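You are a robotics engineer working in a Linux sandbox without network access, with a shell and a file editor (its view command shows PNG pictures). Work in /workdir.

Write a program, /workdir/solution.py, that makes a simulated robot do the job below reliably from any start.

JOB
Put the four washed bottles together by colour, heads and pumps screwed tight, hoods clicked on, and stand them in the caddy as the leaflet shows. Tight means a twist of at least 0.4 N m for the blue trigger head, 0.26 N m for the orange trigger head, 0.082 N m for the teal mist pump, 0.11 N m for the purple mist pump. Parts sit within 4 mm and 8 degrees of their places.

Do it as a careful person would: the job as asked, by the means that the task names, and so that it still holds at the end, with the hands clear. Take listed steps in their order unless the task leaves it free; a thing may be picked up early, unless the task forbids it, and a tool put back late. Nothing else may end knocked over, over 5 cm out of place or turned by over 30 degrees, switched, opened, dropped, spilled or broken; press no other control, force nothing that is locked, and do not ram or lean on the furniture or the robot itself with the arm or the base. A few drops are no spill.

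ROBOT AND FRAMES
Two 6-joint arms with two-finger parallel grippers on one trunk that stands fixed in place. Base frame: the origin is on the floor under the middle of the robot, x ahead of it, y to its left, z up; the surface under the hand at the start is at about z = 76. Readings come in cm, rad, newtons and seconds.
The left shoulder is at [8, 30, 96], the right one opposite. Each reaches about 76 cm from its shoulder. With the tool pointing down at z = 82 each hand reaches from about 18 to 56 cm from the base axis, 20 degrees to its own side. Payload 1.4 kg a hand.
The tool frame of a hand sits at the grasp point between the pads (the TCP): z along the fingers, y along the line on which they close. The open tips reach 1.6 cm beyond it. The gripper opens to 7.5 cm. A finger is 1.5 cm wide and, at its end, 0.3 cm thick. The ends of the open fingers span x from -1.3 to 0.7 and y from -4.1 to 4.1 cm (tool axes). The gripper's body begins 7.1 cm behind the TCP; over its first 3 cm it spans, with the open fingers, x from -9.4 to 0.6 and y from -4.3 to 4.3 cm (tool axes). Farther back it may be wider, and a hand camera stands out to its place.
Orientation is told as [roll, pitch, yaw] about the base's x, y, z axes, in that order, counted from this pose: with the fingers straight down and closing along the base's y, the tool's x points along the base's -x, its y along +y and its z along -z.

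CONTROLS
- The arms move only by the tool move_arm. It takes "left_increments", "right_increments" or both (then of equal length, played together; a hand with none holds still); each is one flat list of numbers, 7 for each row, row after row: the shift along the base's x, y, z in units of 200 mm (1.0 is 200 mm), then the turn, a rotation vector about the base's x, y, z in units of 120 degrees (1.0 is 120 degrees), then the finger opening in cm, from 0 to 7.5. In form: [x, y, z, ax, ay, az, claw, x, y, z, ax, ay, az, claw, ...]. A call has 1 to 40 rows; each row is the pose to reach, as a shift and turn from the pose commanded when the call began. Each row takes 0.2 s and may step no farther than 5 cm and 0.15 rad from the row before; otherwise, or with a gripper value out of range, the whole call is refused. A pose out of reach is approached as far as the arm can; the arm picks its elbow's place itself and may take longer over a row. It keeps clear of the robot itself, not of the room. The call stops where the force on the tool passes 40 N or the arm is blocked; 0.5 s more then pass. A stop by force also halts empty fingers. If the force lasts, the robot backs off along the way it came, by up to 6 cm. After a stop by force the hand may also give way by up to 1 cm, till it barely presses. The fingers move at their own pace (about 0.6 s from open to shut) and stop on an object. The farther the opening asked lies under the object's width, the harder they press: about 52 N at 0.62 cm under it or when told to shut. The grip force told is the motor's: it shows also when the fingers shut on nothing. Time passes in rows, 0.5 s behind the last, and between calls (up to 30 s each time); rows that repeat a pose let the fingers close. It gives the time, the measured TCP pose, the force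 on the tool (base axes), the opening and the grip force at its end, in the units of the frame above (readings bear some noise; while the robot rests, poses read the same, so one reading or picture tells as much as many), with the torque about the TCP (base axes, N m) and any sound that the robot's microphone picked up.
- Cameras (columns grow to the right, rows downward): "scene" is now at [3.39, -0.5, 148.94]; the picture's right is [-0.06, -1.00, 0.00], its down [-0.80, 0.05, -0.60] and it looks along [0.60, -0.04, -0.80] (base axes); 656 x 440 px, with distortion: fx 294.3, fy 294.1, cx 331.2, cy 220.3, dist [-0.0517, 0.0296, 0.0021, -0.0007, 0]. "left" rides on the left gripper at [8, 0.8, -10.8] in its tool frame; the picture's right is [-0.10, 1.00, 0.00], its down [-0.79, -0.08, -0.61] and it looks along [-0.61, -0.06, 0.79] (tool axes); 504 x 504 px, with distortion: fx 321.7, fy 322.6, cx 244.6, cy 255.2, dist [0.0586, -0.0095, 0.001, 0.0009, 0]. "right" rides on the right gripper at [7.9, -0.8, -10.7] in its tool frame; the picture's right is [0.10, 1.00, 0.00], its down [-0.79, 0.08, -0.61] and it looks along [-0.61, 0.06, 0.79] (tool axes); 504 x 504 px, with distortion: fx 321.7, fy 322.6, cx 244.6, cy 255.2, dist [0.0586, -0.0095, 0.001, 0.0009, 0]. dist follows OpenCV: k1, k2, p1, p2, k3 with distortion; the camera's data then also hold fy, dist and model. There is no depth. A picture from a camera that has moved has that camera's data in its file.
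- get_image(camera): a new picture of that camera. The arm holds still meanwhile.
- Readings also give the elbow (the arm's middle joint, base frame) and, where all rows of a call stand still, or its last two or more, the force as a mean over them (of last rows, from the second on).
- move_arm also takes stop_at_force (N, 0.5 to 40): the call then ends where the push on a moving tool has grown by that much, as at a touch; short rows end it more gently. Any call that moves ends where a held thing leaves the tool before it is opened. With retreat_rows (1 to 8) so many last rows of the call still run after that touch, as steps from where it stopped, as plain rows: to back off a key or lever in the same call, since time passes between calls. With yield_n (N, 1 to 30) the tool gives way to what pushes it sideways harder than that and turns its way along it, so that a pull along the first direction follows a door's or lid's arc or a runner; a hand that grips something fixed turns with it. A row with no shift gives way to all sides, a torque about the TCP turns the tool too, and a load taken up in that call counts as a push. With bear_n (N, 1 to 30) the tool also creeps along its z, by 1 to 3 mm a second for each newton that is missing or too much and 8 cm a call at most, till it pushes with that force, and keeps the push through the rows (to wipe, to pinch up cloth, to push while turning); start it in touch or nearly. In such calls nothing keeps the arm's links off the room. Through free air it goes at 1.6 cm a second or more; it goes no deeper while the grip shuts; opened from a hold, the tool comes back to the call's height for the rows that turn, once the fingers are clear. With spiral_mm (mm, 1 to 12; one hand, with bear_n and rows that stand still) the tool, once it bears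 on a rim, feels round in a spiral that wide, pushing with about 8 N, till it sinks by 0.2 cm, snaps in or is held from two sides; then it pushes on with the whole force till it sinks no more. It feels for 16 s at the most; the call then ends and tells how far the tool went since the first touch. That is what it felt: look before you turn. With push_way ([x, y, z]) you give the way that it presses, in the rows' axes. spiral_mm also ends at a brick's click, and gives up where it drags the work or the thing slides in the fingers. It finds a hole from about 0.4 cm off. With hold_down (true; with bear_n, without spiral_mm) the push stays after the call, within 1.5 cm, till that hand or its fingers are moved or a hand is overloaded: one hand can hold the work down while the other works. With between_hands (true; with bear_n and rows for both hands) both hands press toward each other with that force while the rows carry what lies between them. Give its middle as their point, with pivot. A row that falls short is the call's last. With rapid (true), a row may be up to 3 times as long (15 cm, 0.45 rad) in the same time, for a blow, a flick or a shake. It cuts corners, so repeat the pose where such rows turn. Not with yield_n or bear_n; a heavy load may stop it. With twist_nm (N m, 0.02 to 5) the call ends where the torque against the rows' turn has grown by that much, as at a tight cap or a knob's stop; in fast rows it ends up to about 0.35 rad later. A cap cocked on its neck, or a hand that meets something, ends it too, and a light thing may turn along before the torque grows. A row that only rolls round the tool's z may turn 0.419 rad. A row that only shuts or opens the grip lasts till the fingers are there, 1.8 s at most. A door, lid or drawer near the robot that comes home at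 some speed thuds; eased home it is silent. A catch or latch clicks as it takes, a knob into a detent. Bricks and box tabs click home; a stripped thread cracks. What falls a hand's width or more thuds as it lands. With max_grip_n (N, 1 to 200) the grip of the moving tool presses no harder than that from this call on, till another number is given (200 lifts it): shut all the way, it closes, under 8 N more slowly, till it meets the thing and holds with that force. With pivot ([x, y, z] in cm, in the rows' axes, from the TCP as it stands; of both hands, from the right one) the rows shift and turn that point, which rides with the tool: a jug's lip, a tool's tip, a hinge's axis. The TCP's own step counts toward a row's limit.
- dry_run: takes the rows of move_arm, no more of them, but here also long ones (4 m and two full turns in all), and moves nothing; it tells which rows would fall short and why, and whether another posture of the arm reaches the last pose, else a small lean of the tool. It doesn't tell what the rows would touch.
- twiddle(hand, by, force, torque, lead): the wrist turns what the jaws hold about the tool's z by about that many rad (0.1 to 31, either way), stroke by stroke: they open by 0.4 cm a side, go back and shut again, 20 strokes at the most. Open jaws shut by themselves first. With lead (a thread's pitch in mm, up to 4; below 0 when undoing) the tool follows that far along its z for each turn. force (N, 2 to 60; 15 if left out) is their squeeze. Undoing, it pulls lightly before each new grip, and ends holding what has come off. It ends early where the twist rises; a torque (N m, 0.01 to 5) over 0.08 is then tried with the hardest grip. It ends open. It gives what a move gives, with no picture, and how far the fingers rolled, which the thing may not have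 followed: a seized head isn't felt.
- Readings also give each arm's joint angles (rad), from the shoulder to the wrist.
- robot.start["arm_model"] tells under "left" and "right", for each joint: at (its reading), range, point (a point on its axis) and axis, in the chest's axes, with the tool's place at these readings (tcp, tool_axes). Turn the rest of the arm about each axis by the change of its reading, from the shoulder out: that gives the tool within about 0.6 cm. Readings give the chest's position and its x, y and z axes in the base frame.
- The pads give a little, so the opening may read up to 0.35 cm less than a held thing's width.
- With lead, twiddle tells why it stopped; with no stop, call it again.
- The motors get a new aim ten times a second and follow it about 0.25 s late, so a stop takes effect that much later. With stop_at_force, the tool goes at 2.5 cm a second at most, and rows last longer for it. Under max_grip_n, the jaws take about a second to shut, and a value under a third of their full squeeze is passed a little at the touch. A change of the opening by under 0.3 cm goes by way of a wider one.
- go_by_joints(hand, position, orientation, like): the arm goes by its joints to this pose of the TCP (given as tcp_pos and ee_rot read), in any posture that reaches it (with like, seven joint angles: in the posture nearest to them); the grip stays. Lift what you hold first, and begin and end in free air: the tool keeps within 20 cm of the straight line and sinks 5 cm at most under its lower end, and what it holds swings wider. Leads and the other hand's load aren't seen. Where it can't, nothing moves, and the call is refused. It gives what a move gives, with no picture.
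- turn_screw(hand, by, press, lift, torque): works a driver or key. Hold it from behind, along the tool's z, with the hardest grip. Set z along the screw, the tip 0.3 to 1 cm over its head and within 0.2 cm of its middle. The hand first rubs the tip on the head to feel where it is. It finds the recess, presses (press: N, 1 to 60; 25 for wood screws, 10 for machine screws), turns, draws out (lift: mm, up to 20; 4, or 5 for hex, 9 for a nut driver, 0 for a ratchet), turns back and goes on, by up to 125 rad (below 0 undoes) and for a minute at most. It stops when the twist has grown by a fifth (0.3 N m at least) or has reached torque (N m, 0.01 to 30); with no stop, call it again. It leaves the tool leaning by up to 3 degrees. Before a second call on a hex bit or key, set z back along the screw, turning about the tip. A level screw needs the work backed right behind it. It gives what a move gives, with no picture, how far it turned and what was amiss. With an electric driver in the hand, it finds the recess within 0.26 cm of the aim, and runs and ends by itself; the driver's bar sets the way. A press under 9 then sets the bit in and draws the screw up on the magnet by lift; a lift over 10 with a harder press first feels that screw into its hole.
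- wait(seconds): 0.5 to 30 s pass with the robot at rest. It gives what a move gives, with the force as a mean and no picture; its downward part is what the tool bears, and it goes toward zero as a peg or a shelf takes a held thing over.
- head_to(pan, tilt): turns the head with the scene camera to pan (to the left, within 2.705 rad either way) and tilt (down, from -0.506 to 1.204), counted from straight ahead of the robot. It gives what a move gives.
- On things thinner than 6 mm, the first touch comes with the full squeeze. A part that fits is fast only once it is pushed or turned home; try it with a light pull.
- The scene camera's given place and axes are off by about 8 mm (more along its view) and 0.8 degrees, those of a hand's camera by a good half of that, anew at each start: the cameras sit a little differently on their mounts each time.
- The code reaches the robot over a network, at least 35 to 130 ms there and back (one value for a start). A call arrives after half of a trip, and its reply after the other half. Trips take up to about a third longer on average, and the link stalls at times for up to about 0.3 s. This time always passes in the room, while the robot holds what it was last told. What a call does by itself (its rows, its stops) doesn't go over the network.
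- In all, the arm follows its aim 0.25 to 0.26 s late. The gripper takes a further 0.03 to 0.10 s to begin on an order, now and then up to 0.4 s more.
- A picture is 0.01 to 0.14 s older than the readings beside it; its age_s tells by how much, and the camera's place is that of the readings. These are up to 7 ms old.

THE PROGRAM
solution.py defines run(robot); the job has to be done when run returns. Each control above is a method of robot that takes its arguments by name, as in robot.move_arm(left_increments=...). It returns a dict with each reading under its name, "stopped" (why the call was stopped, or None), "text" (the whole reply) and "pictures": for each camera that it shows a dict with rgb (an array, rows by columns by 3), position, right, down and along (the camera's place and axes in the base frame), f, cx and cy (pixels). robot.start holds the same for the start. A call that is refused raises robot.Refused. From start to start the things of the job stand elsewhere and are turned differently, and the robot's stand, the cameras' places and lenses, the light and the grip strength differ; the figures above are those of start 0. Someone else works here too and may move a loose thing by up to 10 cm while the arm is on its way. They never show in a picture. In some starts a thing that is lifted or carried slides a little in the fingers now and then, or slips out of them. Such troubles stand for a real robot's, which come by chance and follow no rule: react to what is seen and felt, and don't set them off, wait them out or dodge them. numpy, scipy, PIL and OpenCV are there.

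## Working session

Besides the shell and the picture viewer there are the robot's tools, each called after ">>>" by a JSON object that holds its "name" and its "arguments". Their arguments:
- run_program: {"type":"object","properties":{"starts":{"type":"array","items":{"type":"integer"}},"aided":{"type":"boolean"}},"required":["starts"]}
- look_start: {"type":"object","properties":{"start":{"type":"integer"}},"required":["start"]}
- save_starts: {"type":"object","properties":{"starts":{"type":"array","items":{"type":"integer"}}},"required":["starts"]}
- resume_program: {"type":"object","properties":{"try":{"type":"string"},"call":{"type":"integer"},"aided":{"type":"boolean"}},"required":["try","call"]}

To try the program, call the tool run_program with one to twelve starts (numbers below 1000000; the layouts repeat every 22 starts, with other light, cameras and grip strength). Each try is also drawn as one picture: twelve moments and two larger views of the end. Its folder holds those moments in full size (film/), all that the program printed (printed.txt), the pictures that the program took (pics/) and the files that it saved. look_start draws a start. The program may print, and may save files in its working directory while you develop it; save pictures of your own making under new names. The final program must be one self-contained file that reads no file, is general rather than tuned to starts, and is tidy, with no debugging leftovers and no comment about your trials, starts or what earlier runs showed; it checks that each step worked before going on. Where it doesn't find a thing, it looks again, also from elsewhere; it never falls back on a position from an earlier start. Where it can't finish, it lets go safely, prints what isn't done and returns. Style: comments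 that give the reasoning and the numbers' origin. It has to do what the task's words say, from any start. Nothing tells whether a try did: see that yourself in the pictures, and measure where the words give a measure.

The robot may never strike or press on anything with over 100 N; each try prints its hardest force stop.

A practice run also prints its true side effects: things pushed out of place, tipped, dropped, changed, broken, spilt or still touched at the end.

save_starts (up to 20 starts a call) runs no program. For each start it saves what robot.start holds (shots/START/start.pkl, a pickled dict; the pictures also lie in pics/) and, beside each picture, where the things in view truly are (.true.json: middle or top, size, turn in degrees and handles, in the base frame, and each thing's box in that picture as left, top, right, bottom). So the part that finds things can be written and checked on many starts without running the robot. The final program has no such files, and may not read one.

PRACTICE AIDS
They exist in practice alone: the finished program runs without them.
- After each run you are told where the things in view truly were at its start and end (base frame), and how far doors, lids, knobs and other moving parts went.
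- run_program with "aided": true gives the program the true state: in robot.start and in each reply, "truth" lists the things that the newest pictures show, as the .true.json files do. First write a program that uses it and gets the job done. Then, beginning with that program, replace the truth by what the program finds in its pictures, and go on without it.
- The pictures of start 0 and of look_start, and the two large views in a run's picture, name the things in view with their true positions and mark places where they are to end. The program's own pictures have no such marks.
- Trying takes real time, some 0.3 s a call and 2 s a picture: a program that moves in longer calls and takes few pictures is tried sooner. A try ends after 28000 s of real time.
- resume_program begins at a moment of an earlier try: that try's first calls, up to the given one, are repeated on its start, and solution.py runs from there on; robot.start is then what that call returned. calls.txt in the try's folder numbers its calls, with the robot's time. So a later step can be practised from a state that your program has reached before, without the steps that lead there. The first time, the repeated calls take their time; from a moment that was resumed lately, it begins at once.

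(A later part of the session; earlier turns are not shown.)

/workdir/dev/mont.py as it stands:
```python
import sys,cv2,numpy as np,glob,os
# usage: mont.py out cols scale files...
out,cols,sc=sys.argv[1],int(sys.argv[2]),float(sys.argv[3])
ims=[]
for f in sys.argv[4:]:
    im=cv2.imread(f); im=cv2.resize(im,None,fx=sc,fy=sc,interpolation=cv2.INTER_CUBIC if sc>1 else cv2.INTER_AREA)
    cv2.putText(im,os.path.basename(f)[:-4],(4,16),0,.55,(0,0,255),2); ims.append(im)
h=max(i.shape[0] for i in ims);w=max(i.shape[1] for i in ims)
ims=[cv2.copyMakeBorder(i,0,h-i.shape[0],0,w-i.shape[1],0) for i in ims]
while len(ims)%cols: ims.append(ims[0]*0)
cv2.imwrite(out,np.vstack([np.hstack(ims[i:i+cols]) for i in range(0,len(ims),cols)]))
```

>>> {"name": "run_program", "arguments": {"starts": [45,46,47,48,49,51], "aided": true}}

```text
start 45: the program ran to its end; ended at 1526 s after 826 calls; force stops 0; side effects: none; picture: runs/027_start45/film.png
truly, at the start (base frame, cm): blue sprayer body middle [52.9, 12.9, 82.4], turned -35.0 degrees; teal mister body middle [60.9, 7.1, 81.0], turned 124.0 degrees; purple mister body middle [60.3, -1.1, 81.0], turned -74.0 degrees; orange sprayer body middle [37.2, -1.2, 82.4], turned 164.0 degrees; blue trigger head middle [52.1, -35.9, 79.0], turned 92.0 degrees; orange trigger head middle [54.5, -55.5, 82.5], turned -90.0 degrees; teal mist pump middle [45.5, -35.0, 82.6], turned -90.0 degrees; purple mist pump middle [45.5, -42.0, 82.6], turned -90.0 degrees; teal spray hood middle [41.4, -30.8, 77.8], turned 85.0 degrees; purple spray hood middle [34.4, -40.0, 77.8], turned 83.0 degrees; blue gym shorts middle [50.7, 57.9, 79.5], its own corners (two of the hem, then the upper outer ends) [[51.9, 62.2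, 76.1], [40.3, 61.5, 76.1], [39.1, 50.6, 76.5], [53.7, 48.1, 76.2]], the middle of its top edge [43.3, 55.3, 76.2], 18% lying open
truly, at the end (base frame, cm): blue sprayer body middle [49.4, -5.0, 83.2], turned 17.0 degrees; teal mister body middle [49.7, -12.2, 81.8], turned -104.0 degrees; purple mister body middle [49.6, -17.9, 81.8], turned 97.0 degrees; orange sprayer body middle [49.6, -25.4, 83.2], turned -165.0 degrees; blue trigger head middle [49.4, -4.4, 85.8], turned -90.0 degrees; orange trigger head middle [49.6, -24.7, 85.8], turned -90.0 degrees; teal mist pump middle [49.7, -12.2, 83.3], turned -92.0 degrees; purple mist pump middle [49.6, -17.9, 83.3], turned 122.0 degrees; teal spray hood middle [49.7, -12.2, 87.7], turned -138.0 degrees; purple spray hood middle [49.6, -17.9, 87.7], turned -104.0 degrees; blue gym shorts middle [50.7, 57.9, 79.5], its own corners (two of the hem, then the upper outer ends) [[51.9, 62.2, 76.1], [40.3, 61.5, 76.1], [39.1, 50.6, 76.5], [53.7, 48.1, 76.2]], the middle of its top edge [43.3, 55.3, 76.2], 18% lying open
truly, parts that move: left bench drawer slides from 0 (shut) to 310 (open) mm: 0 at the start, 0 to 0 on the way, 0 at the end; right bench drawer slides from 0 (shut) to 310 (open) mm: 0 at the start, 0 to 0 on the way, 0 at the end; kitchen scale tare button slides from 0 (shut) to 2 (open) mm: -0 at the start, -0 to -0 on the way, -0 at the end
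the teal body is not where it was; trying again
the teal hood lies otherwise than it seemed; trying again
the blue head is not where it was; trying again
neither a grasp nor a push frees the blue head; trying again
neither a grasp nor a push frees the blue head; trying again
All four bottles stand finished in the caddy.

start 46: the program ran to its end; ended at 1430 s after 786 calls; force stops 0; side effects: none; picture: runs/027_start46/film.png
truly, at the start (base frame, cm): blue sprayer body middle [54.4, 29.4, 82.4], turned -47.0 degrees; teal mister body middle [63.4, 2.7, 77.8], turned -95.0 degrees; purple mister body middle [28.0, 7.1, 81.0], turned -159.0 degrees; orange sprayer body middle [45.1, 15.2, 82.4], turned -109.0 degrees; blue trigger head middle [54.3, -20.6, 78.8], turned 171.0 degrees; orange trigger head middle [52.1, -34.2, 79.3], turned -77.0 degrees; teal mist pump middle [40.5, -25.0, 82.6], turned -90.0 degrees; purple mist pump middle [40.5, -32.0, 82.6], turned -90.0 degrees; teal spray hood middle [25.8, -27.4, 77.2], turned -159.0 degrees; purple spray hood middle [33.5, -33.2, 77.8], turned 128.0 degrees; blue gym shorts middle [45.7, 67.9, 79.5], its own corners (two of the hem, then the upper outer ends) [[46.9, 72.2, 76.1], [35.3, 71.5, 76.1], [34.1, 60.6, 76.5], [48.7, 58.1, 76.2]], the middle of its top edge [38.3, 65.3, 76.2], 18% lying open; sponge middle [65.0, 48.0, 77.6]; right bench drawer middle [44.8, -44.0, 63.3], slid to 0.0 (shut 0.0, open 31.0)
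truly, at the end (base frame, cm): blue sprayer body middle [44.4, 5.2, 83.2], turned -34.0 degrees; teal mister body middle [44.5, -2.2, 81.8], turned 5.0 degrees; purple mister body middle [44.6, -7.7, 81.8], turned 108.0 degrees; orange sprayer body middle [44.6, -15.1, 83.2], turned -105.0 degrees; blue trigger head middle [44.4, 5.8, 85.8], turned -90.0 degrees; orange trigger head middle [44.6, -14.5, 85.8], turned -91.0 degrees; teal mist pump middle [44.5, -2.2, 83.3], turned -118.0 degrees; purple mist pump middle [44.6, -7.7, 83.3], turned 131.0 degrees; teal spray hood middle [44.5, -2.2, 87.7], turned -11.0 degrees; purple spray hood middle [44.6, -7.7, 87.7], turned -21.0 degrees; blue gym shorts middle [45.7, 67.9, 79.5], its own corners (two of the hem, then the upper outer ends) [[46.9, 72.2, 76.1], [35.3, 71.5, 76.1], [34.1, 60.6, 76.5], [48.7, 58.1, 76.2]], the middle of its top edge [38.3, 65.3, 76.2], 18% lying open
truly, parts that move: right bench drawer slides from 0 (shut) to 310 (open) mm: 0 at the start, 0 to 0 on the way, 0 at the end; left bench drawer slides from 0 (shut) to 310 (open) mm: 0 at the start, 0 to 0 on the way, 0 at the end; kitchen scale tare button slides from 0 (shut) to 2 (open) mm: -0 at the start, -0 to -0 on the way, -0 at the end
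the orange head is not where it was; trying again
All four bottles stand finished in the caddy.

start 47: the program ran to its end; ended at 1328 s after 705 calls; force stops 0; side effects: none; picture: runs/027_start47/film.png
truly, at the start (base frame, cm): blue sprayer body middle [57.2, 5.3, 82.4], turned -50.0 degrees; teal mister body middle [35.9, -16.3, 81.0], turned -129.0 degrees; purple mister body middle [29.9, 8.3, 81.0], turned -41.0 degrees; orange sprayer body middle [28.2, -3.4, 82.4], turned 130.0 degrees; blue trigger head middle [50.4, -30.0, 84.7], turned 0.0 degrees; orange trigger head middle [53.0, -39.5, 78.2], turned 34.0 degrees; teal mist pump middle [40.5, -30.0, 82.6], turned -90.0 degrees; purple mist pump middle [40.5, -37.0, 82.6], turned -90.0 degrees; teal spray hood middle [31.0, -27.0, 77.8], turned -179.0 degrees; purple spray hood middle [35.0, -34.7, 77.8], turned -111.0 degrees; brown work mat middle [42.5, -10.0, 81.3], turned -90.0 degrees; bottle caddy middle [44.5, -10.0, 78.4], turned -90.0 degrees; bottle leaflet middle [68.5, -25.0, 89.3], turned -90.0 degrees; sponge middle [65.0, 43.0, 77.6]; left bench drawer middle [44.8, 13.0, 63.3], slid to 0.0 (shut 0.0, open 31.0); right bench drawer middle [44.8, -49.0, 63.3], slid to 0.0 (shut 0.0, open 31.0)
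truly, at the end (base frame, cm): blue sprayer body middle [44.5, 0.3, 83.2], turned 75.0 degrees; teal mister body middle [44.6, -7.2, 81.8], turned -56.0 degrees; purple mister body middle [44.6, -12.9, 81.8], turned -44.0 degrees; orange sprayer body middle [44.6, -20.3, 83.2], turned -8.0 degrees; blue trigger head middle [44.5, 0.9, 85.8], turned -90.0 degrees; orange trigger head middle [44.6, -19.7, 85.8], turned -92.0 degrees; teal mist pump middle [44.6, -7.2, 83.3], turned -51.0 degrees; purple mist pump middle [44.6, -12.9, 83.3], turned 97.0 degrees; teal spray hood middle [44.6, -7.2, 87.7], turned 48.0 degrees; purple spray hood middle [44.6, -12.9, 87.7], turned 119.0 degrees; blue gym shorts middle [45.7, 62.9, 79.5], its own corners (two of the hem, then the upper outer ends) [[46.9, 67.2, 76.1], [35.2, 66.5, 76.1], [34.0, 55.6, 76.5], [48.6, 53.1, 76.2]], the middle of its top edge [38.3, 60.3, 76.2], 18% lying open
truly, parts that move: left bench drawer slides from 0 (shut) to 310 (open) mm: 0 at the start, 0 to 0 on the way, 0 at the end; right bench drawer slides from 0 (shut) to 310 (open) mm: 0 at the start, 0 to 0 on the way, 0 at the end; kitchen scale tare button slides from 0 (shut) to 2 (open) mm: -0 at the start, -0 to -0 on the way, -0 at the end
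the tube of the purple pump missed the neck; trying again
neither a grasp nor a push frees the orange head; trying again
All four bottles stand finished in the caddy.

start 48: the program ran to its end; ended at 1374 s after 720 calls; force stops 0; side effects: none; picture: runs/027_start48/film.png
truly, at the start (base frame, cm): blue sprayer body middle [55.8, 32.8, 82.4], turned -160.0 degrees; teal mister body middle [42.0, 21.3, 81.0], turned -98.0 degrees; purple mister body middle [36.3, 13.6, 81.0], turned 83.0 degrees; orange sprayer body middle [59.7, 23.6, 82.4], turned 25.0 degrees; blue trigger head middle [55.4, -25.0, 84.7], turned 0.0 degrees; orange trigger head middle [70.7, -51.1, 78.8], turned -23.0 degrees; teal mist pump middle [45.5, -25.0, 82.6], turned -90.0 degrees; purple mist pump middle [45.5, -32.0, 82.6], turned -90.0 degrees; teal spray hood middle [30.2, -17.4, 77.1], turned -94.0 degrees; purple spray hood middle [37.2, -33.5, 77.8], turned -55.0 degrees; brown work mat middle [47.5, -5.0, 81.3], turned -90.0 degrees; bottle caddy middle [49.5, -5.0, 78.4], turned -90.0 degrees; left bench drawer middle [49.8, 18.0, 63.3], slid to 0.0 (shut 0.0, open 31.0); right bench drawer middle [49.8, -44.0, 63.3], slid to 0.0 (shut 0.0, open 31.0); bottle leaflet middle [73.5, -20.0, 89.3], turned -90.0 degrees; sponge middle [70.0, 48.0, 77.6]
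truly, at the end (base frame, cm): blue sprayer body middle [49.5, 5.0, 83.2], turned -152.0 degrees; teal mister body middle [49.5, -2.2, 81.8], turned 54.0 degrees; purple mister body middle [49.6, -7.9, 81.8], turned -158.0 degrees; orange sprayer body middle [49.6, -15.2, 83.2], turned 43.0 degrees; blue trigger head middle [49.5, 5.6, 85.8], turned -91.0 degrees; orange trigger head middle [49.6, -14.6, 85.8], turned -90.0 degrees; teal mist pump middle [49.5, -2.2, 83.3], turned -133.0 degrees; purple mist pump middle [49.6, -7.9, 83.3], turned 15.0 degrees; teal spray hood middle [49.5, -2.2, 87.7], turned -114.0 degrees; purple spray hood middle [49.6, -7.9, 87.7], turned 126.0 degrees; blue gym shorts middle [50.7, 67.9, 79.5], its own corners (two of the hem, then the upper outer ends) [[51.9, 72.2, 76.1], [40.2, 71.5, 76.1], [39.0, 60.6, 76.5], [53.6, 58.1, 76.2]], the middle of its top edge [43.3, 65.3, 76.2], 18% lying open
truly, parts that move: left bench drawer slides from 0 (shut) to 310 (open) mm: 0 at the start, 0 to 0 on the way, 0 at the end; right bench drawer slides from 0 (shut) to 310 (open) mm: 0 at the start, 0 to 0 on the way, 0 at the end; kitchen scale tare button slides from 0 (shut) to 2 (open) mm: -0 at the start, -0 to -0 on the way, -0 at the end; soap pump slides from 0 (shut) to 13 (open) mm: -0 at the start, -0 to -0 on the way, -0 at the end
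the orange head is not where it was; trying again
the orange bottle is not where it was; trying again
All four bottles stand finished in the caddy.

start 49: the program ran to its end; ended at 1576 s after 870 calls; force stops 0; side effects: none; picture: runs/027_start49/film.png
truly, at the start (base frame, cm): blue sprayer body middle [35.9, 3.1, 82.4], turned -50.0 degrees; teal mister body middle [45.6, 15.4, 81.0], turned -90.0 degrees; purple mister body middle [47.6, 38.3, 80.4], turned 108.0 degrees; orange sprayer body middle [73.7, 16.8, 78.5], turned 79.0 degrees; blue trigger head middle [53.2, -28.9, 79.0], turned -144.0 degrees; orange trigger head middle [55.4, -37.0, 84.7], turned 0.0 degrees; teal mist pump middle [45.5, -25.0, 82.6], turned -90.0 degrees; purple mist pump middle [45.5, -32.0, 82.6], turned -90.0 degrees; teal spray hood middle [41.1, -17.1, 77.8], turned -73.0 degrees; purple spray hood middle [37.2, -32.6, 77.8], turned 26.0 degrees; blue gym shorts middle [50.7, 67.9, 79.5], its own corners (two of the hem, then the upper outer ends) [[51.9, 72.2, 76.1], [40.3, 71.5, 76.1], [39.1, 60.6, 76.5], [53.7, 58.1, 76.2]], the middle of its top edge [43.3, 65.3, 76.2], 18% lying open
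truly, at the end (base frame, cm): blue sprayer body middle [49.7, 5.1, 83.2], turned 42.0 degrees; teal mister body middle [49.5, -2.1, 81.8], turned 46.0 degrees; purple mister body middle [49.5, -7.9, 81.8], turned -75.0 degrees; orange sprayer body middle [49.6, -15.3, 83.2], turned -108.0 degrees; blue trigger head middle [49.7, 5.7, 85.8], turned -91.0 degrees; orange trigger head middle [49.6, -14.7, 85.8], turned -90.0 degrees; teal mist pump middle [49.5, -2.1, 83.3], turned 69.0 degrees; purple mist pump middle [49.5, -7.9, 83.3], turned -41.0 degrees; teal spray hood middle [49.5, -2.1, 87.7], turned 48.0 degrees; purple spray hood middle [49.5, -7.9, 87.7], turned 113.0 degrees; blue gym shorts middle [50.7, 67.9, 79.5], its own corners (two of the hem, then the upper outer ends) [[51.9, 72.2, 76.1], [40.3, 71.5, 76.1], [39.1, 60.6, 76.5], [53.7, 58.1, 76.2]], the middle of its top edge [43.3, 65.3, 76.2], 18% lying open
truly, parts that move: left bench drawer slides from 0 (shut) to 310 (open) mm: 0 at the start, 0 to 0 on the way, 0 at the end; right bench drawer slides from 0 (shut) to 310 (open) mm: 0 at the start, 0 to 0 on the way, 0 at the end; kitchen scale tare button slides from 0 (shut) to 2 (open) mm: -0 at the start, -0 to -0 on the way, -0 at the end
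the left arm cannot go straight there; trying again
the orange bottle is not where it was; trying again
All four bottles stand finished in the caddy.

start 51: the program ran to its end; ended at 1409 s after 828 calls; force stops 0; side effects: none; picture: runs/027_start51/film.png
truly, at the start (base frame, cm): blue sprayer body middle [35.1, 9.4, 82.4], turned 174.0 degrees; teal mister body middle [39.0, -23.0, 81.0], turned -4.0 degrees; purple mister body middle [59.6, 3.6, 81.0], turned 32.0 degrees; orange sprayer body middle [37.6, -2.5, 82.4], turned 85.0 degrees; blue trigger head middle [52.7, -31.5, 79.0], turned 7.0 degrees; orange trigger head middle [52.5, -46.2, 78.9], turned -20.0 degrees; teal mist pump middle [45.5, -30.0, 82.6], turned -90.0 degrees; teal spray hood middle [33.7, -29.0, 77.8], turned 101.0 degrees; purple spray hood middle [34.2, -38.0, 77.8], turned 87.0 degrees; brown work mat middle [47.5, -10.0, 81.3], turned -90.0 degrees; bottle caddy middle [49.5, -10.0, 78.4], turned -90.0 degrees; blue gym shorts middle [50.7, 62.9, 79.5], its own corners (two of the hem, then the upper outer ends) [[51.9, 67.2, 76.1], [40.3, 66.5, 76.1], [39.1, 55.6, 76.5], [53.7, 53.1, 76.2]], the middle of its top edge [43.3, 60.3, 76.2], 18% lying open; bottle leaflet middle [73.5, -25.0, 89.3], turned -90.0 degrees
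truly, at the end (base frame, cm): blue sprayer body middle [49.6, 0.1, 83.2], turned 173.0 degrees; teal mister body middle [49.6, -7.3, 81.8], turned 142.0 degrees; purple mister body middle [49.6, -12.7, 81.8], turned 156.0 degrees; orange sprayer body middle [49.5, -20.4, 83.2], turned 119.0 degrees; blue trigger head middle [49.6, 0.7, 85.8], turned -90.0 degrees; orange trigger head middle [49.5, -19.7, 85.8], turned -90.0 degrees; teal mist pump middle [49.6, -7.3, 83.3], turned 18.0 degrees; purple mist pump middle [49.6, -12.7, 83.3], turned 107.0 degrees; teal spray hood middle [49.6, -7.3, 87.7], turned -134.0 degrees; purple spray hood middle [49.6, -12.7, 87.7], turned 63.0 degrees; blue gym shorts middle [50.7, 62.9, 79.5], its own corners (two of the hem, then the upper outer ends) [[51.9, 67.2, 76.1], [40.3, 66.5, 76.1], [39.1, 55.6, 76.5], [53.7, 53.1, 76.2]], the middle of its top edge [43.3, 60.3, 76.2], 18% lying open
truly, parts that move: left bench drawer slides from 0 (shut) to 310 (open) mm: 0 at the start, 0 to 0 on the way, 0 at the end; right bench drawer slides from 0 (shut) to 310 (open) mm: 0 at the start, 0 to 0 on the way, 0 at the end; kitchen scale tare button slides from 0 (shut) to 2 (open) mm: -0 at the start, -0 to -0 on the way, -0 at the end
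the left hand does not see the purple bottle; trying again
the left hand does not see the purple bottle; trying again
All four bottles stand finished in the caddy.
```

```bash
cd /workdir
cat dev/sm.sh; for s in 45 46 47 48 49 51; do echo "== $s"; grep -n "STEP\|FAILED\|BUG\|PUSH\|SPIRAL\|^cpu" runs/027_start$s/log.txt | cut -c1-70 | awk '{printf "%s | ", $0} END {print ""}' | sed 's/   */ /g; s/STEP //g; s/ the / /g' | cut -c1-1500; done
```

```text
#!/bin/bash
# summary of runs: steps, failures, stops
for d in /workdir/runs/$1*; do echo "== $(basename $d) $(grep -c . $d/log.txt) lines; $(grep -oE '^ #[0-9]+ t[0-9.]+' $d/log.txt | tail -1) $(grep -E '^cpu' $d/log.txt)"
grep -E "FAILED|MISSING|Traceback|Error|STOP (?!the torque)${2:+|$2}" $d/log.txt | cut -c1-${3:-200}; grep STOP $d/log.txt | grep -v "torque grew" | sed -E 's/^ (#[0-9]+) .*STOP/  \1 STOP/' | cut -c1-160; tail -1 $d/printed.txt; done
== 45
40: screw teal pump on | 55: FAILED teal body is not where it was | 64: screw teal pump on | 185: tighten teal pump | 237: put teal hood on | 264: FAILED teal hood lies otherwise than it seemed | 267: put teal hood on | 318: click teal hood on | 339: stand teal bottle in caddy | 400: screw purple pump on | 461: PUSH blue head right [ 5.8 -17.59 78.51] [ 0.53 -0.1 -0.84] | 487: screw purple pump on | 491: PUSH blue head right [ 6.66 -23.85 79.33] [ 0.65 -0.15 -0.75] | 515: screw purple pump on | 575: tighten purple pump | 614: put purple hood on | 670: stand purple bottle in caddy | 733: screw blue head on | 745: FAILED blue head is not where it was | 753: screw blue head on | 757: FAILED neither a grasp nor a push frees blue head | 759: screw blue head on | 763: FAILED neither a grasp nor a push frees blue head | 765: screw orange head on | 834: PUSH blue head right [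 5.66 -31.18 78.55] [ 0.4 0. -0.92] | 864: screw orange head on | 899: screw orange head on | 928: tighten orange head | 983: stand orange bottle in caddy | 1007: SPIRAL [ 0.03 -10.45 77.22] | 1030: screw blue head on | 1257: screw blue head on | 1287: tighten blue head | 1352: stand blue bottle in caddy | 1453: None | 1464:cpu 185.371421505 MB 620 | 
== 46
40: screw teal pump on | 52: PUSH teal body left [13.81 4.15 78.36] [ 0.41 -0.35 -0.84] [1.8 | 237: tighten teal pump | 289: put teal hood on | 344: stand teal bottle in caddy | 392: screw purple pump on | 468: tighten purple pump | 506: put purple hood on | 562: click purple hood on | 583: stand purple bottle in caddy | 645: screw blue head on | 786: screw blue head on | 817: tighten blue head | 876: stand blue bottle in caddy | 949: screw orange head on | 957: FAILED orange head is not where it was | 965: screw orange head on | 1185: screw orange head on | 1220: tighten orange head | 1272: stand orange bottle in caddy | 1359:cpu 147.58460663600002 MB 537 | 
== 47
39: screw teal pump on | 113: tighten teal pump | 153: put teal hood on | 206: stand teal bottle in caddy | 267: screw purple pump on | 327: FAILED tube of purple pump missed neck | 330: screw purple pump on | 386: tighten purple pump | 430: put purple hood on | 490: click purple hood on | 509: stand purple bottle in caddy | 568: screw blue head on | 631: PUSH orange head right [ 12.97 -35.97 78.41] [ 0.26 -0.33 -0.9 | 661: screw blue head on | 714: screw blue head on | 745: tighten blue head | 812: stand blue bottle in caddy | 889: screw orange head on | 893: FAILED neither a grasp nor a push frees orange head | 896: screw orange head on | 1072: screw orange head on | 1105: tighten orange head | 1167: stand orange bottle in caddy | 1230: SPIRAL [ 0.01 -10.25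 77.38] | 1264:cpu 156.32328674700003 MB 594 | 
== 48
35: screw teal pump on | 154: tighten teal pump | 200: put teal hood on | 270: click teal hood on | 289: stand teal bottle in caddy | 336: screw purple pump on | 450: tighten purple pump | 491: put purple hood on | 543: stand purple bottle in caddy | 607: screw blue head on | 722: screw blue head on | 753: tighten blue head | 817: stand blue bottle in caddy | 897: screw orange head on | 908: FAILED orange head is not where it was | 916: screw orange head on | 1079: screw orange head on | 1112: tighten orange head | 1169: stand orange bottle in caddy | 1196: FAILED orange bottle is not where it was | 1204: stand orange bottle in caddy | 1271:cpu 127.25480204 MB 710 | 
== 49
37: screw teal pump on | 163: tighten teal pump | 201: put teal hood on | 258: click teal hood on | 279: stand teal bottle in caddy | 341: screw purple pump on | 417: PUSH blue head right [ 1.08 -16.61 77.35] [ 0.16 -0.17 -0.97] | 443: screw purple pump on | 489: tighten purple pump | 536: put purple hood on | 589: click purple hood on | 607: stand purple bottle in caddy | 669: screw blue head on | 890: screw blue head on | 922: tighten blue head | 983: stand blue bottle in caddy | 1043: SPIRAL [ 0.07 9.98 77.33] | 1065: screw orange head on | 1095: FAILED left arm cannot go straight there | 1097: screw orange head on | 1265: screw orange head on | 1296: tighten orange head | 1378: stand orange bottle in caddy | 1458: FAILED orange bottle is not where it was | 1469: None | 1480:cpu 156.971704834 MB 563 | 
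== 51
38: screw teal pump on | 120: tighten teal pump | 157: put teal hood on | 213: stand teal bottle in caddy | 276: screw purple pump on | 385: tighten purple pump | 398: FAILED left hand does not see purple bottle | 400: tighten purple pump | 413: FAILED left hand does not see purple bottle | 430: tighten purple pump | 499: put purple hood on | 559: stand purple bottle in caddy | 627: screw blue head on | 901: screw blue head on | 936: tighten blue head | 1006: stand blue bottle in caddy | 1086: screw orange head on | 1268: screw orange head on | 1299: tighten orange head | 1354: stand orange bottle in caddy | 1406:cpu 121.033800952 MB 335 | 
```

```bash
cd /workdir; f(){ sed -n "$2,$3p" runs/027_start$1/log.txt | grep -v "pic \|kit [lr]\|CHECKP\|   cpu" | sed -E "s/ T\[[^]]*\]//; s/  +/ /g; s/\{'max_grip_n': 200\}//" | cut -c1-${4:-190}; }; echo 47; f 47 296 345; echo; echo 51; f 51 385 445
```

```text
47
 #165 t319.3 r n25 p[29.81, 7.69, 95.67] F[0.1, -0.9, 0.4] o2.29/57.8 
 fit39 purple pump n141 sup0.92 d[ 0.05 -0. 0.08] r[ 0.1 -1.1 -0. ] -> [-14.44 18.15 94.06] ax[-0.03 -0.01 1. ] TRUE err[ 0.11 -0.03 0.16] tilt1
 #167 t324.0 l n18 p[31.5, 18.33, 94.02] F[-2.0, -1.6, 1.1] o7.47/0.1 
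 fit40 purple body n176 sup1.00 d[0.04 0.07 0.17] r[ 0.1 0.1 -0. ] -> [-14.61 18.34 76.77] ax[ 0. -0. 1.] TRUE err[-0.01 0.03 0.19] tilt0
 base n88 sup1.00 [-0.03 0.02 -0.06 -0. -0. -0. ]
 fit41 purple pump n141 sup0.95 d[ 0.1 -0.04 0.11] r[-0.1 -0. -0. ] -> [-14.37 18.13 94.16] ax[-0.02 -0.01 1. ] TRUE err[ 0.17 -0.05 0.26] tilt1
 base n88 sup0.98 [-0. -0.06 -0.03 -0. 0. -0. ]
 fit42 purple pump n35 sup1.00 d[-0.02 -0.02 0.05] r[-0.1 0.7 0. ] -> [-14.5 18.15 94.1 ] ax[-0.01 -0.01 1. ] TRUE err[ 0.02 -0.03 0.2 ] tilt1
 COMPARE 2 (0.1, 1.5) [ 0.01 -0.03 0.01 -0.11 0.34 0. ] [0.04 0.04 0.07 0.27 0.32 0.01]
 #169 t325.5 r n2 p[29.68, 7.85, 94.73] F[-0.1, -1.3, 0.5] o2.29/57.8 
 #170 t326.5 r n2 p[29.64, 7.89, 94.67] F[-0.9, -2.9, -0.7] o2.29/58.0 
 #171 t327.5 r n2 p[29.63, 7.86, 94.6] F[-0.5, 0.3, 0.3] o2.29/57.8 
 #172 t328.5 r n2 p[29.6, 7.91, 94.57] F[-0.6, -1.1, 0.1] o2.29/58.0 
 #173 t330.2 r n4 p[29.55, 8.05, 92.11] F[1.5, 0.1, 0.6] o2.29/57.8 {'stop_at_force': 20} 
 fit43 purple pump n131 sup0.96 d[0.03 0.03 0.03] r[ 0.2 -0.5 -0. ] -> [-14.65 18.43 90.54] ax[-0.01 -0.01 1. ] TRUE err[0.07 0.04 0.14] tilt0
 fit44 purple body n190 sup1.00 d[-0.01 -0.02 0.12] r[ 0.1 0.1 -0. ] -> [-14.62 18.32 76.72] ax[ 0. -0. 1.] TRUE err[-0.01 0.01 0.15] tilt0
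 base n104 sup0.99 [-0.03 0.01 -0.05 -0. -0. -0. ]
 fit45 purple pump n131 sup0.96 d[ 0.05 -0. 0.07] r[ 0. -0.2 -0. ] -> [-14.59 18.43 90.61] ax[-0.01 -0.01 1. ] TRUE err[0.13 0.04 0.21] tilt0
 base n86 sup0.98 [ 0.01 -0.04 -0.01 -0. 0. -0. ]
 fit46 purple pump n16 sup0.94 d[-0.08 0.02 -0.01] r[0.1 0.8 0. ] -> [-14.75 18.45 90.53] ax[ 0.01 -0.01 1. ] TRUE err[-0.06 0.06 0.13] tilt0
 fit47 purple pump n15 sup0.93 d[-0.06 0.01 -0. ] r[0.1 1. 0. ] -> [-14.73 18.44 90.54] ax[ 0.01 -0.01 1. ] TRUE err[-0.05 0.06 0.14] tilt0
 fit48 purple pump n41 sup0.73 d[-0.49 0.11 -0.96] r[1. 7.6 0.1] -> [-15.35 18.56 89.59] ax[ 0.12 -0.02 0.99] TRUE err[-0.87 0.2 -0.79] tilt0
 COMPARE 2 (0.6, 14) [-0.55 0.05 -0.74 -0.09 3.59 0.02] [0.04 0.04 0.06 0.26 0.37 0.08]
 FAILED the tube of the purple pump missed the neck
 #176 t333.0 r n4 p[29.7, 7.82, 95.49] F[-1.7, -3.6, -1.9] o2.29/58.1 {'stop_at_force': 25} 
 STEP screw the purple pump on
 #177 t337.5 l n18 p[25.78, 54.73, 107.63] F[1.4, 1.2, 2.1] o7.47/0.0 
 #178 t338.6 r n2 p[30.12, 7.73, 96.1] F[-2.7, -4.8, -2.1] o2.29/58.0 
 fit49 purple pump n135 sup0.73 d[ 0.19 -0.07 0.17] r[-0.1 -1.2 -0. ] -> [-14.4 18.21 94.01] ax[-0.02 -0.01 1. ] TRUE err[-0.36 0.02 -0.49] tilt3
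 fit50 purple pump n140 sup0.93 d[ 0.44 -0.06 0.66] r[ 0. -3.7 -0. ] -> [-14.09 18.22 94.51] ax[-0.06 -0.01 1. ] TRUE err[0.03 0.04 0.01] tilt3
 #180 t343.1 l n17 p[29.95, 21.24, 97.66] F[1.2, 2.1, -0.7] o7.47/0.0 
 fit51 purple body n154 sup1.00 d[0. 0.03 0.15] r[ 0.2 -0. -0. ] -> [-14.61 18.35 76.75] ax[-0. -0. 1.] TRUE err[-0.01 0.03 0.18] tilt0
 base n85 sup1.00 [-0.04 0.01 -0.06 0. -0. -0. ]
 fit52 purple pump n142 sup0.93 d[ 0.06 -0.08 0.07] r[-0.2 0.8 -0. ] -> [-14. 18.22 94.64] ax[-0.05 -0.01 1. ] TRUE err[ 0.09 -0.06 0.14] tilt3
 base n71 sup1.00 [ 0.03 -0.01 0.01 0. 0. -0. ]

51
 STEP tighten the purple pump
 #217 t375.3 l n1 p[25.55, 54.92, 107.93] F[0.5, -0.7, -0.3] o7.49/0.1  
 #218 t382.9 r n35 p[38.81, -10.61, 98.03] F[0.5, 0.2, -0.6] o2.26/54.7 
 #219 t384.3 r n4 p[39.62, -9.4, 99.46] F[-2.1, -2.1, -1.9] o2.26/55.0 
 fit57 purple bottle n188 sup0.96 d[ 0.02 -0.06 -0.02] r[-0.7 -0.1 -0.3] -> [-7.63 4.18 90.95] ax[-0.24 -0.4 0.88] TRUE err[0. 0.01 0.17] tilt28
 #221 t389.9 l n23 p[41.24, -0.66, 93.99] F[1.1, -0.6, 1.5] o7.49/0.2 
 fit58 purple bottle n137 sup0.99 d[-0.15 -0.18 0.04] r[-1. 0.2 -0.2] -> [-7.79 3.92 90.95] ax[-0.24 -0.38 0.89] TRUE err[-0.15 -0.28 0.1 ] tilt28
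 FAILED the left hand does not see the purple bottle
 STEP tighten the purple pump
 #223 t395.7 l n23 p[25.43, 54.89, 107.5] F[0.4, 0.9, -1.0] o7.49/0.0 
 #224 t396.5 l n1 p[25.43, 54.89, 107.5] F[0.9, 0.2, -1.8] o7.49/0.1  
 #225 t397.7 r n3 p[39.61, -10.82, 101.53] F[0.9, -0.1, -1.1] o2.26/54.9 
 fit59 purple bottle n184 sup0.96 d[ 0. -0. -0.] r[-0. -0. -0.] -> [-6.45 2.41 93.27] ax[-0.37 -0.35 0.86] TRUE err[-0. -0.05 0.17] tilt31
 #227 t403.3 l n24 p[41.67, -2.34, 96.42] F[-3.8, 0.9, 1.3] o7.49/0.0 
 fit60 purple bottle n141 sup0.99 d[-0.07 -0.22 0.02] r[-1. 0.2 -0.4] -> [-6.53 2.1 93.25] ax[-0.37 -0.34 0.87] TRUE err[-0.07 -0.29 0.18] tilt31
 FAILED the left hand does not see the purple bottle
 #229 t409.3 l n24 p[25.98, 54.73, 107.72] F[-0.4, 0.4, 0.0] o7.49/0.0 
 #230 t411.5 r n8 p[38.22, -13.18, 90.01] F[-3.0, -1.8, -1.0] o2.26/55.1 
 fit61 purple bottle n185 sup0.97 d[ 0. -0.02 0.04] r[ 0. -0.1 -0. ] -> [-11.19 -3.31 80.61] ax[-0.01 -0.01 1. ] TRUE err[-0.06 -0.04 0.24] tilt1
 #232 t412.7 r n2 p[37.94, -13.17, 89.08] F[1.5, 0.5, -0.3] o2.26/54.9 
 #233 t414.2 r n3 p[37.85, -13.18, 86.67] F[0.7, -0.9, -0.1] o2.26/55.1 {'stop_at_force': 20} 
 #234 t415.2 r n2 p[37.92, -13.11, 86.44] F[-4.1, -1.7, 0.0] o2.26/54.6 
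 #235 t416.2 r n2 p[38.01, -13.05, 86.22] F[-0.3, 0.1, 1.3] o2.26/55.4 {'stop_at_force': 20} 
 #236 t417.6 r n4 p[38.05, -13.03, 86.14] F[-1.8, -0.8, 3.8] o2.26/55.1 {'bear_n': 3, 'push_way': [0, 0, -1]} 
 #237 t419.0 r n1 p[38.06, -13.06, 86.17] F[0.6, -0.2, 1.6] o4.56/0.1  
 #238 t420.5 r n5 p[38.02, -13.07, 90.39] F[-0.4, 0.0, -0.9] o4.56/0.1 
 fit62 purple bottle n173 sup0.98 d[-0.05 0.18 0.12] r[-0.2 -0.1 -0. ] -> [-11.54 -3.18 76.72] ax[-0. 0. 1.] TRUE err[-0.04 -0.06 0.14] tilt0
 STEP tighten the purple pump
 PICK purple bottle right collar m6.4 op+2.2 z9.0 | tilt0 az-75 p[-11.5 -3.1 85.7] lw0.61
 #240 t422.9 r n5 p[38.1, -12.88, 99.6] F[1.8, 0.7, 0.4] o4.56/0.0 
 #241 t423.6 r n1 p[38.1, -12.87, 99.59] F[1.6, 0.1, -0.6] o4.56/0.0  
 fit63 purple bottle n115 sup0.98 d[0. 0.06 0.05] r[-0.2 -0.1 0. ] -> [-11.53 -3.12 76.65] ax[-0. 0. 1.] TRUE err[-0.04 -0. 0.08] tilt0
 #243 t425.3 r n4 p[37.65, -12.99, 90.08] F[1.1, 0.6, 1.4] o4.56/0.0 
 fit64 purple bottle n173 sup0.97 d[-0. -0.02 0.1 ] r[-0.2 -0.1 0. ] -> [-11.53 -3.13 76.7 ] ax[-0. 0. 1.] TRUE err[-0.04 -0.02 0.13] tilt0
 #245 t426.4 r n2 p[38.12, -12.86, 88.93] F[-0.1, -0.5, 0.4] o4.56/0.0 
 #246 t427.4 r n2 p[37.98, -12.89, 87.82] F[-1.7, -0.5, 0.7] o4.56/0.0 
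 #247 t428.9 r n3 p[37.9, -12.89, 85.46] F[0.2, 0.1, 0.6] o4.56/0.1 {'stop_at_force': 20} 
```

```bash
cd /workdir; ls runs/027_start51/pics | head -3; ls runs/027_start51/pics | grep png | wc -l; grep -n "#222\|#228" runs/027_start51/log.txt; sed -n 395,397p runs/027_start51/log.txt | cut -c1-200; ls runs/027_start51/fits | sed -n 56,62p; python dev/mont.py v/a.png 2 1 runs/027_start51/fits/058.jpg runs/027_start51/fits/057.jpg
```

```text
000_left.json
000_left.png
000_right.json
165
395: #222 pic left
410: #228 pic left
 #222 pic left
   kit l n201 sup0.89 [ 0.12 -0.02  0.   -0.09 -0.19 -0.04] doubt [0.13 0.11 0.16 0.16 0.28 0.22]
  fit58 purple bottle n137 sup0.99 d[-0.15 -0.18  0.04] r[-1.   0.2 -0.2] -> [-7.79  3.92 90.95] ax[-0.24 -0.38  0.89] TRUE err[-0.15 -0.28  0.1 ] tilt28
056.jpg
057.jpg
058.jpg
059.jpg
060.jpg
061.jpg
062.jpg
```

View /workdir/v/a.png

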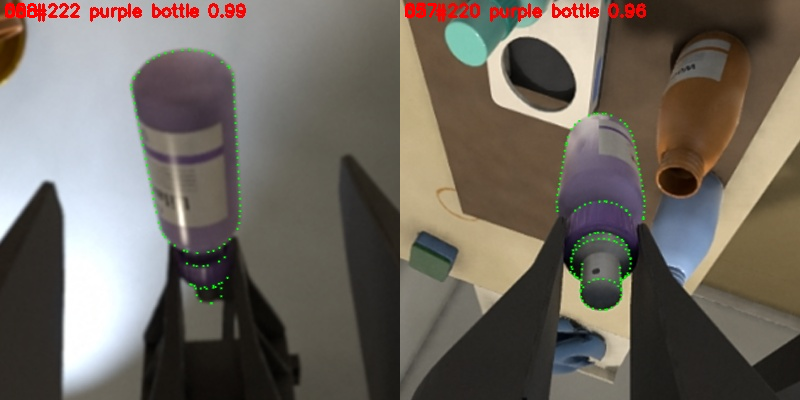

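```bash
cd /workdir; f(){ sed -n "$2,$3p" runs/027_start$1/log.txt | grep -v "pic \|kit [lr]\|CHECKP\|   cpu" | sed -E "s/ T\[[^]]*\]//; s/  +/ /g; s/\{'max_grip_n': 200\}//" | cut -c1-${4:-170}; }; echo 48; f 48 1180 1210; echo; echo 49; f 49 1085 1100;  f 49 1440 1470; echo 45; f 45 250 268
```

```text
48
 #680 t1295.0 r n4 p[36.03, -14.75, 91.19] F[-0.2, 0.5, 2.5] o1.83/50.4 {'bear_n': 3, 'push_way': [0, 0, -1]} 
 #681 t1296.0 r n1 p[36.06, -14.76, 91.06] F[1.2, 0.9, 1.3] o3.93/0.1  
 #682 t1297.7 r n5 p[36.08, -14.85, 95.47] F[-2.2, -0.2, -1.5] o3.93/0.1 
 fit164 orange bottle n239 sup0.97 d[-0.1 0.09 0.11] r[-0.1 -0.1 0.1] -> [-13.73 -9.44 76.71] ax[-0. 0. 1.] TRUE err[-0.04 -0.02 0.18] tilt0
 PICK orange bottle right collar m10.9 op+2.2 z10.9 | tilt30 az121 p[-13.6 -9.6 87.6] lw0.46 -> tilt31 az92 p[ 0. -10.4 88.3] lw0.43
 #684 t1308.1 r n24 p[36.6, -18.11, 94.79] F[-3.4, 0.6, -1.2] o3.93/0.1 
 #685 t1309.4 r n3 p[38.14, -18.48, 94.88] F[2.8, 0.2, 0.3] o3.93/0.1 
 #686 t1310.6 r n1 p[38.18, -18.48, 94.93] F[-1.2, 0.7, -0.4] o5.52/0.0  
 orange bottle MISSING
 fit165 orange bottle n221 sup0.99 d[ 0.01 -0.06 0.17] r[-0.2 -0.1 -0.1] -> [-13.72 -9.5 76.77] ax[-0. 0. 1.] TRUE err[-0.03 -0.08 0.25] tilt0
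 fit166 orange bottle n218 sup0.98 d[ 0.01 -0.06 0.17] r[-0.2 -0.1 -0.1] -> [-13.71 -9.5 76.77] ax[-0. 0. 1.] TRUE err[-0.03 -0.08 0.25] tilt0
 fit167 orange bottle n220 sup0.99 d[ 0.01 -0.06 0.17] r[-0.2 -0.1 -0.1] -> [-13.72 -9.5 76.77] ax[-0. 0. 1.] TRUE err[-0.03 -0.08 0.25] tilt0
 FAILED the orange bottle is not where it was
 #688 t1314.9 r n14 p[25.81, -54.65, 107.58] F[-1.9, 1.5, -3.1] o5.52/0.1 
 #690 t1319.1 r n15 p[30.79, -27.19, 98.51] F[-0.1, -0.1, 1.2] o5.52/0.2 
 orange bottle search 2 [0.98 0.74]
 STEP stand the orange bottle in the caddy
 PICK orange bottle right collar m11.2 op+2.2 z11.3 | tilt23 az121 p[-13.7 -9.5 88. ] lw0.48 -> tilt23 az93 p[ 0. -10.3 88.7] lw0.40
 #692 t1328.2 r n16 p[37.54, -17.35, 95.9] F[2.4, 0.4, 1.9] o5.52/0.1 
 #693 t1329.0 r n1 p[37.54, -17.35, 95.88] F[-0.4, 0.0, -0.6] o5.52/0.1  

49
 fit148 orange body n107 sup1.00 d[-0.02 -0.21 0.11] r[0.4 0.9 0.9] -> [18.89 23.03 79.78] ax[ 0.95 -0.26 -0.19] TRUE err[ 0.25 -0.28 0.14] tilt101
 #645 t1186.0 l n4 p[68.44, 17.9, 81.62] F[-5.6, 0.3, 0.4] o7.36/0.0 
 #646 t1187.0 l n2 p[68.99, 17.91, 80.53] F[-6.8, 2.0, 0.7] o7.36/0.0 
 #647 t1188.0 l n2 p[69.03, 17.95, 80.58] F[4.2, -1.4, 0.5] o7.36/0.1 
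 #648 t1189.0 l n2 p[69.16, 17.98, 80.78] F[-3.8, 0.5, 0.6] o7.36/0.0 
 #649 t1190.0 l n2 p[69.07, 17.96, 80.62] F[2.8, -0.9, 0.5] o7.36/0.1 
 #650 t1192.0 l n7 p[70.58, 17.74, 78.88] F[4.4, -1.4, -0.6] o7.36/0.0 {'stop_at_force': 20} 
 #651 t1193.5 l n1 p[70.62, 17.72, 78.86] F[2.8, -1.8, 0.1] o4.9/49.5  
 FAILED the left arm cannot go straight there
 STEP screw the orange head on
 #652 t1200.6 l n20 p[49.76, 25.51, 83.03] F[-0.2, 1.2, 0.8] o4.9/50.2 
 fit193 orange bottle n115 sup0.98 d[-0.04 -0.12 0.18] r[-1.5 -0.1 0.1] -> [ 0.01 -10.4 77.54] ax[0. 0.01 1. ] TRUE err[-0.19 -0.02 -3.18] tilt1
 base n124 sup1.00 [ 0.01 0.13 0.04 0. -0. 0. ]
 base n100 sup0.90 [-0.04 0.03 0.05 -0. 0. 0. ]
 base n126 sup1.00 [0.01 0.13 0.04 0. 0. 0. ]
 fit194 orange bottle n119 sup0.98 d[-0.01 -0.23 0.03] r[-1.3 0. -0.2] -> [ -0.01 -10.8 77.58] ax[0. 0.04 1. ] TRUE err[-0.21 -0.29 -3.15] tilt1
 base n100 sup0.90 [-0.04 0.03 0.05 -0. 0. 0. ]
 fit195 orange bottle n274 sup0.86 d[ 0.13 -0.16 -0.13] r[ 0.8 -0.7 -0.5] -> [ 0.22 -10.45 77.42] ax[-0.01 -0. 1. ] TRUE err[-0.04 -0.15 -3.31] tilt1
 COMPARE 2 (0.1, 1.5) [ 0.09 -0.1 -0.07 0.51 -0.63 -0.24] [0.05 0.05 0.04 0.33 0.36 0.22]
 #858 t1547.7 r n1 p[49.8, -14.66, 92.05] F[-0.2, -0.4, -0.5] o3.97/0.0  
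 #859 t1549.3 r n5 p[49.94, -17.92, 94.56] F[-3.2, 1.8, -0.5] o3.97/0.0 
 orange bottle MISSING
 fit196 orange bottle n224 sup0.97 d[-0.02 0.12 0.12] r[-0.3 0.2 0.6] -> [ 0.05 -10.31 77.52] ax[0. 0. 1.] TRUE err[-0.03 0.02 0.19] tilt0
 fit197 orange bottle n225 sup0.98 d[-0.02 0.13 0.12] r[-0.2 0.2 0.6] -> [ 0.05 -10.29 77.52] ax[0. 0. 1.] TRUE err[-0.02 0.03 0.19] tilt0
 fit198 orange bottle n225 sup0.98 d[-0.02 0.13 0.12] r[-0.2 0.2 0.6] -> [ 0.05 -10.29 77.52] ax[0. 0. 1.] TRUE err[-0.03 0.03 0.19] tilt0
 FAILED the orange bottle is not where it was
 #861 t1550.7 r n2 p[49.8, -18.11, 94.86] F[-2.9, 1.5, -0.9] o3.97/0.0 {'stop_at_force': 25} 
 #862 t1556.5 l n26 p[26.22, 55.19, 107.88] F[1.2, 1.8, 1.5] o7.49/0.0 
 #863 t1560.6 r n17 p[25.72, -54.8, 107.56] F[1.8, -0.1, -0.6] o3.97/0.1 
 #865 t1566.6 r n25 p[47.48, -22.16, 98.79] F[-2.0, 0.0, -1.1] o3.97/0.2 
 #866 t1567.6 r n2 p[47.24, -18.88, 98.16] F[0.6, 1.4, 0.8] o3.97/0.0 
 orange bottle search 2 [0.92]
 STEP None
45
 #140 t276.5 r n5 p[38.74, -20.11, 90.42] F[0.4, 1.1, -1.5] o3.77/0.1 
 fit31 teal bottle n169 sup0.97 d[ 0.11 -0.08 0.09] r[ 0.1 -0.1 0. ] -> [-10.55 -5.23 76.69] ax[-0. -0. 1.] TRUE err[-0.05 0.06 0.11] tilt0
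 PICK teal hood right hood m18.3 op+2.2 z1.8 | tilt24 az-44 p[ -8.3 -15.7 78.6] lw0.86 -> tilt24 az-62 p[-10.7 -5. 87.6] lw0.64
 #142 t281.3 r n8 p[38.26, -27.55, 92.37] F[-1.2, -0.3, -1.7] o3.77/0.0 
 #143 t282.2 r n1 p[38.25, -27.59, 92.38] F[-0.6, -0.8, -0.2] o4.37/0.1  
 fit32 teal hood n48 sup1.00 d[ 0.06 -0.02 0.01] r[-0.4 -0.5 -0. ] -> [ -8.05 -15.86 76.61] ax[-0.01 0.01 1. ] TRUE err[ 0.04 -0.05 -0.03] tilt0
 #145 t283.9 r n4 p[40.15, -29.33, 83.16] F[0.2, 0.4, 1.8] o4.37/0.0 
 fit33 teal hood n69 sup1.00 d[ 0.03 -0. -0.01] r[-1. -0.7 0. ] -> [ -8.02 -15.87 76.59] ax[-0.01 0.02 1. ] TRUE err[ 0.06 -0.05 -0.05] tilt0
 FAILED the teal hood lies otherwise than it seemed
 #147 t285.1 r n2 p[40.13, -29.42, 83.14] F[-0.1, 1.1, 0.3] o4.37/0.1 {'stop_at_force': 25} 
 STEP put the teal hood on
```

```bash
cd /workdir; grep -n "pic " runs/027_start48/log.txt | grep -n "#687" ; ls runs/027_start48/pics | grep png | sed -n '165,175p' | tr '\n' ' '; python dev/mont.py v/a.png 2 1 runs/027_start48/fits/165.jpg runs/027_start49/fits/196.jpg
```

```text
148:1190: #687 pic right
```

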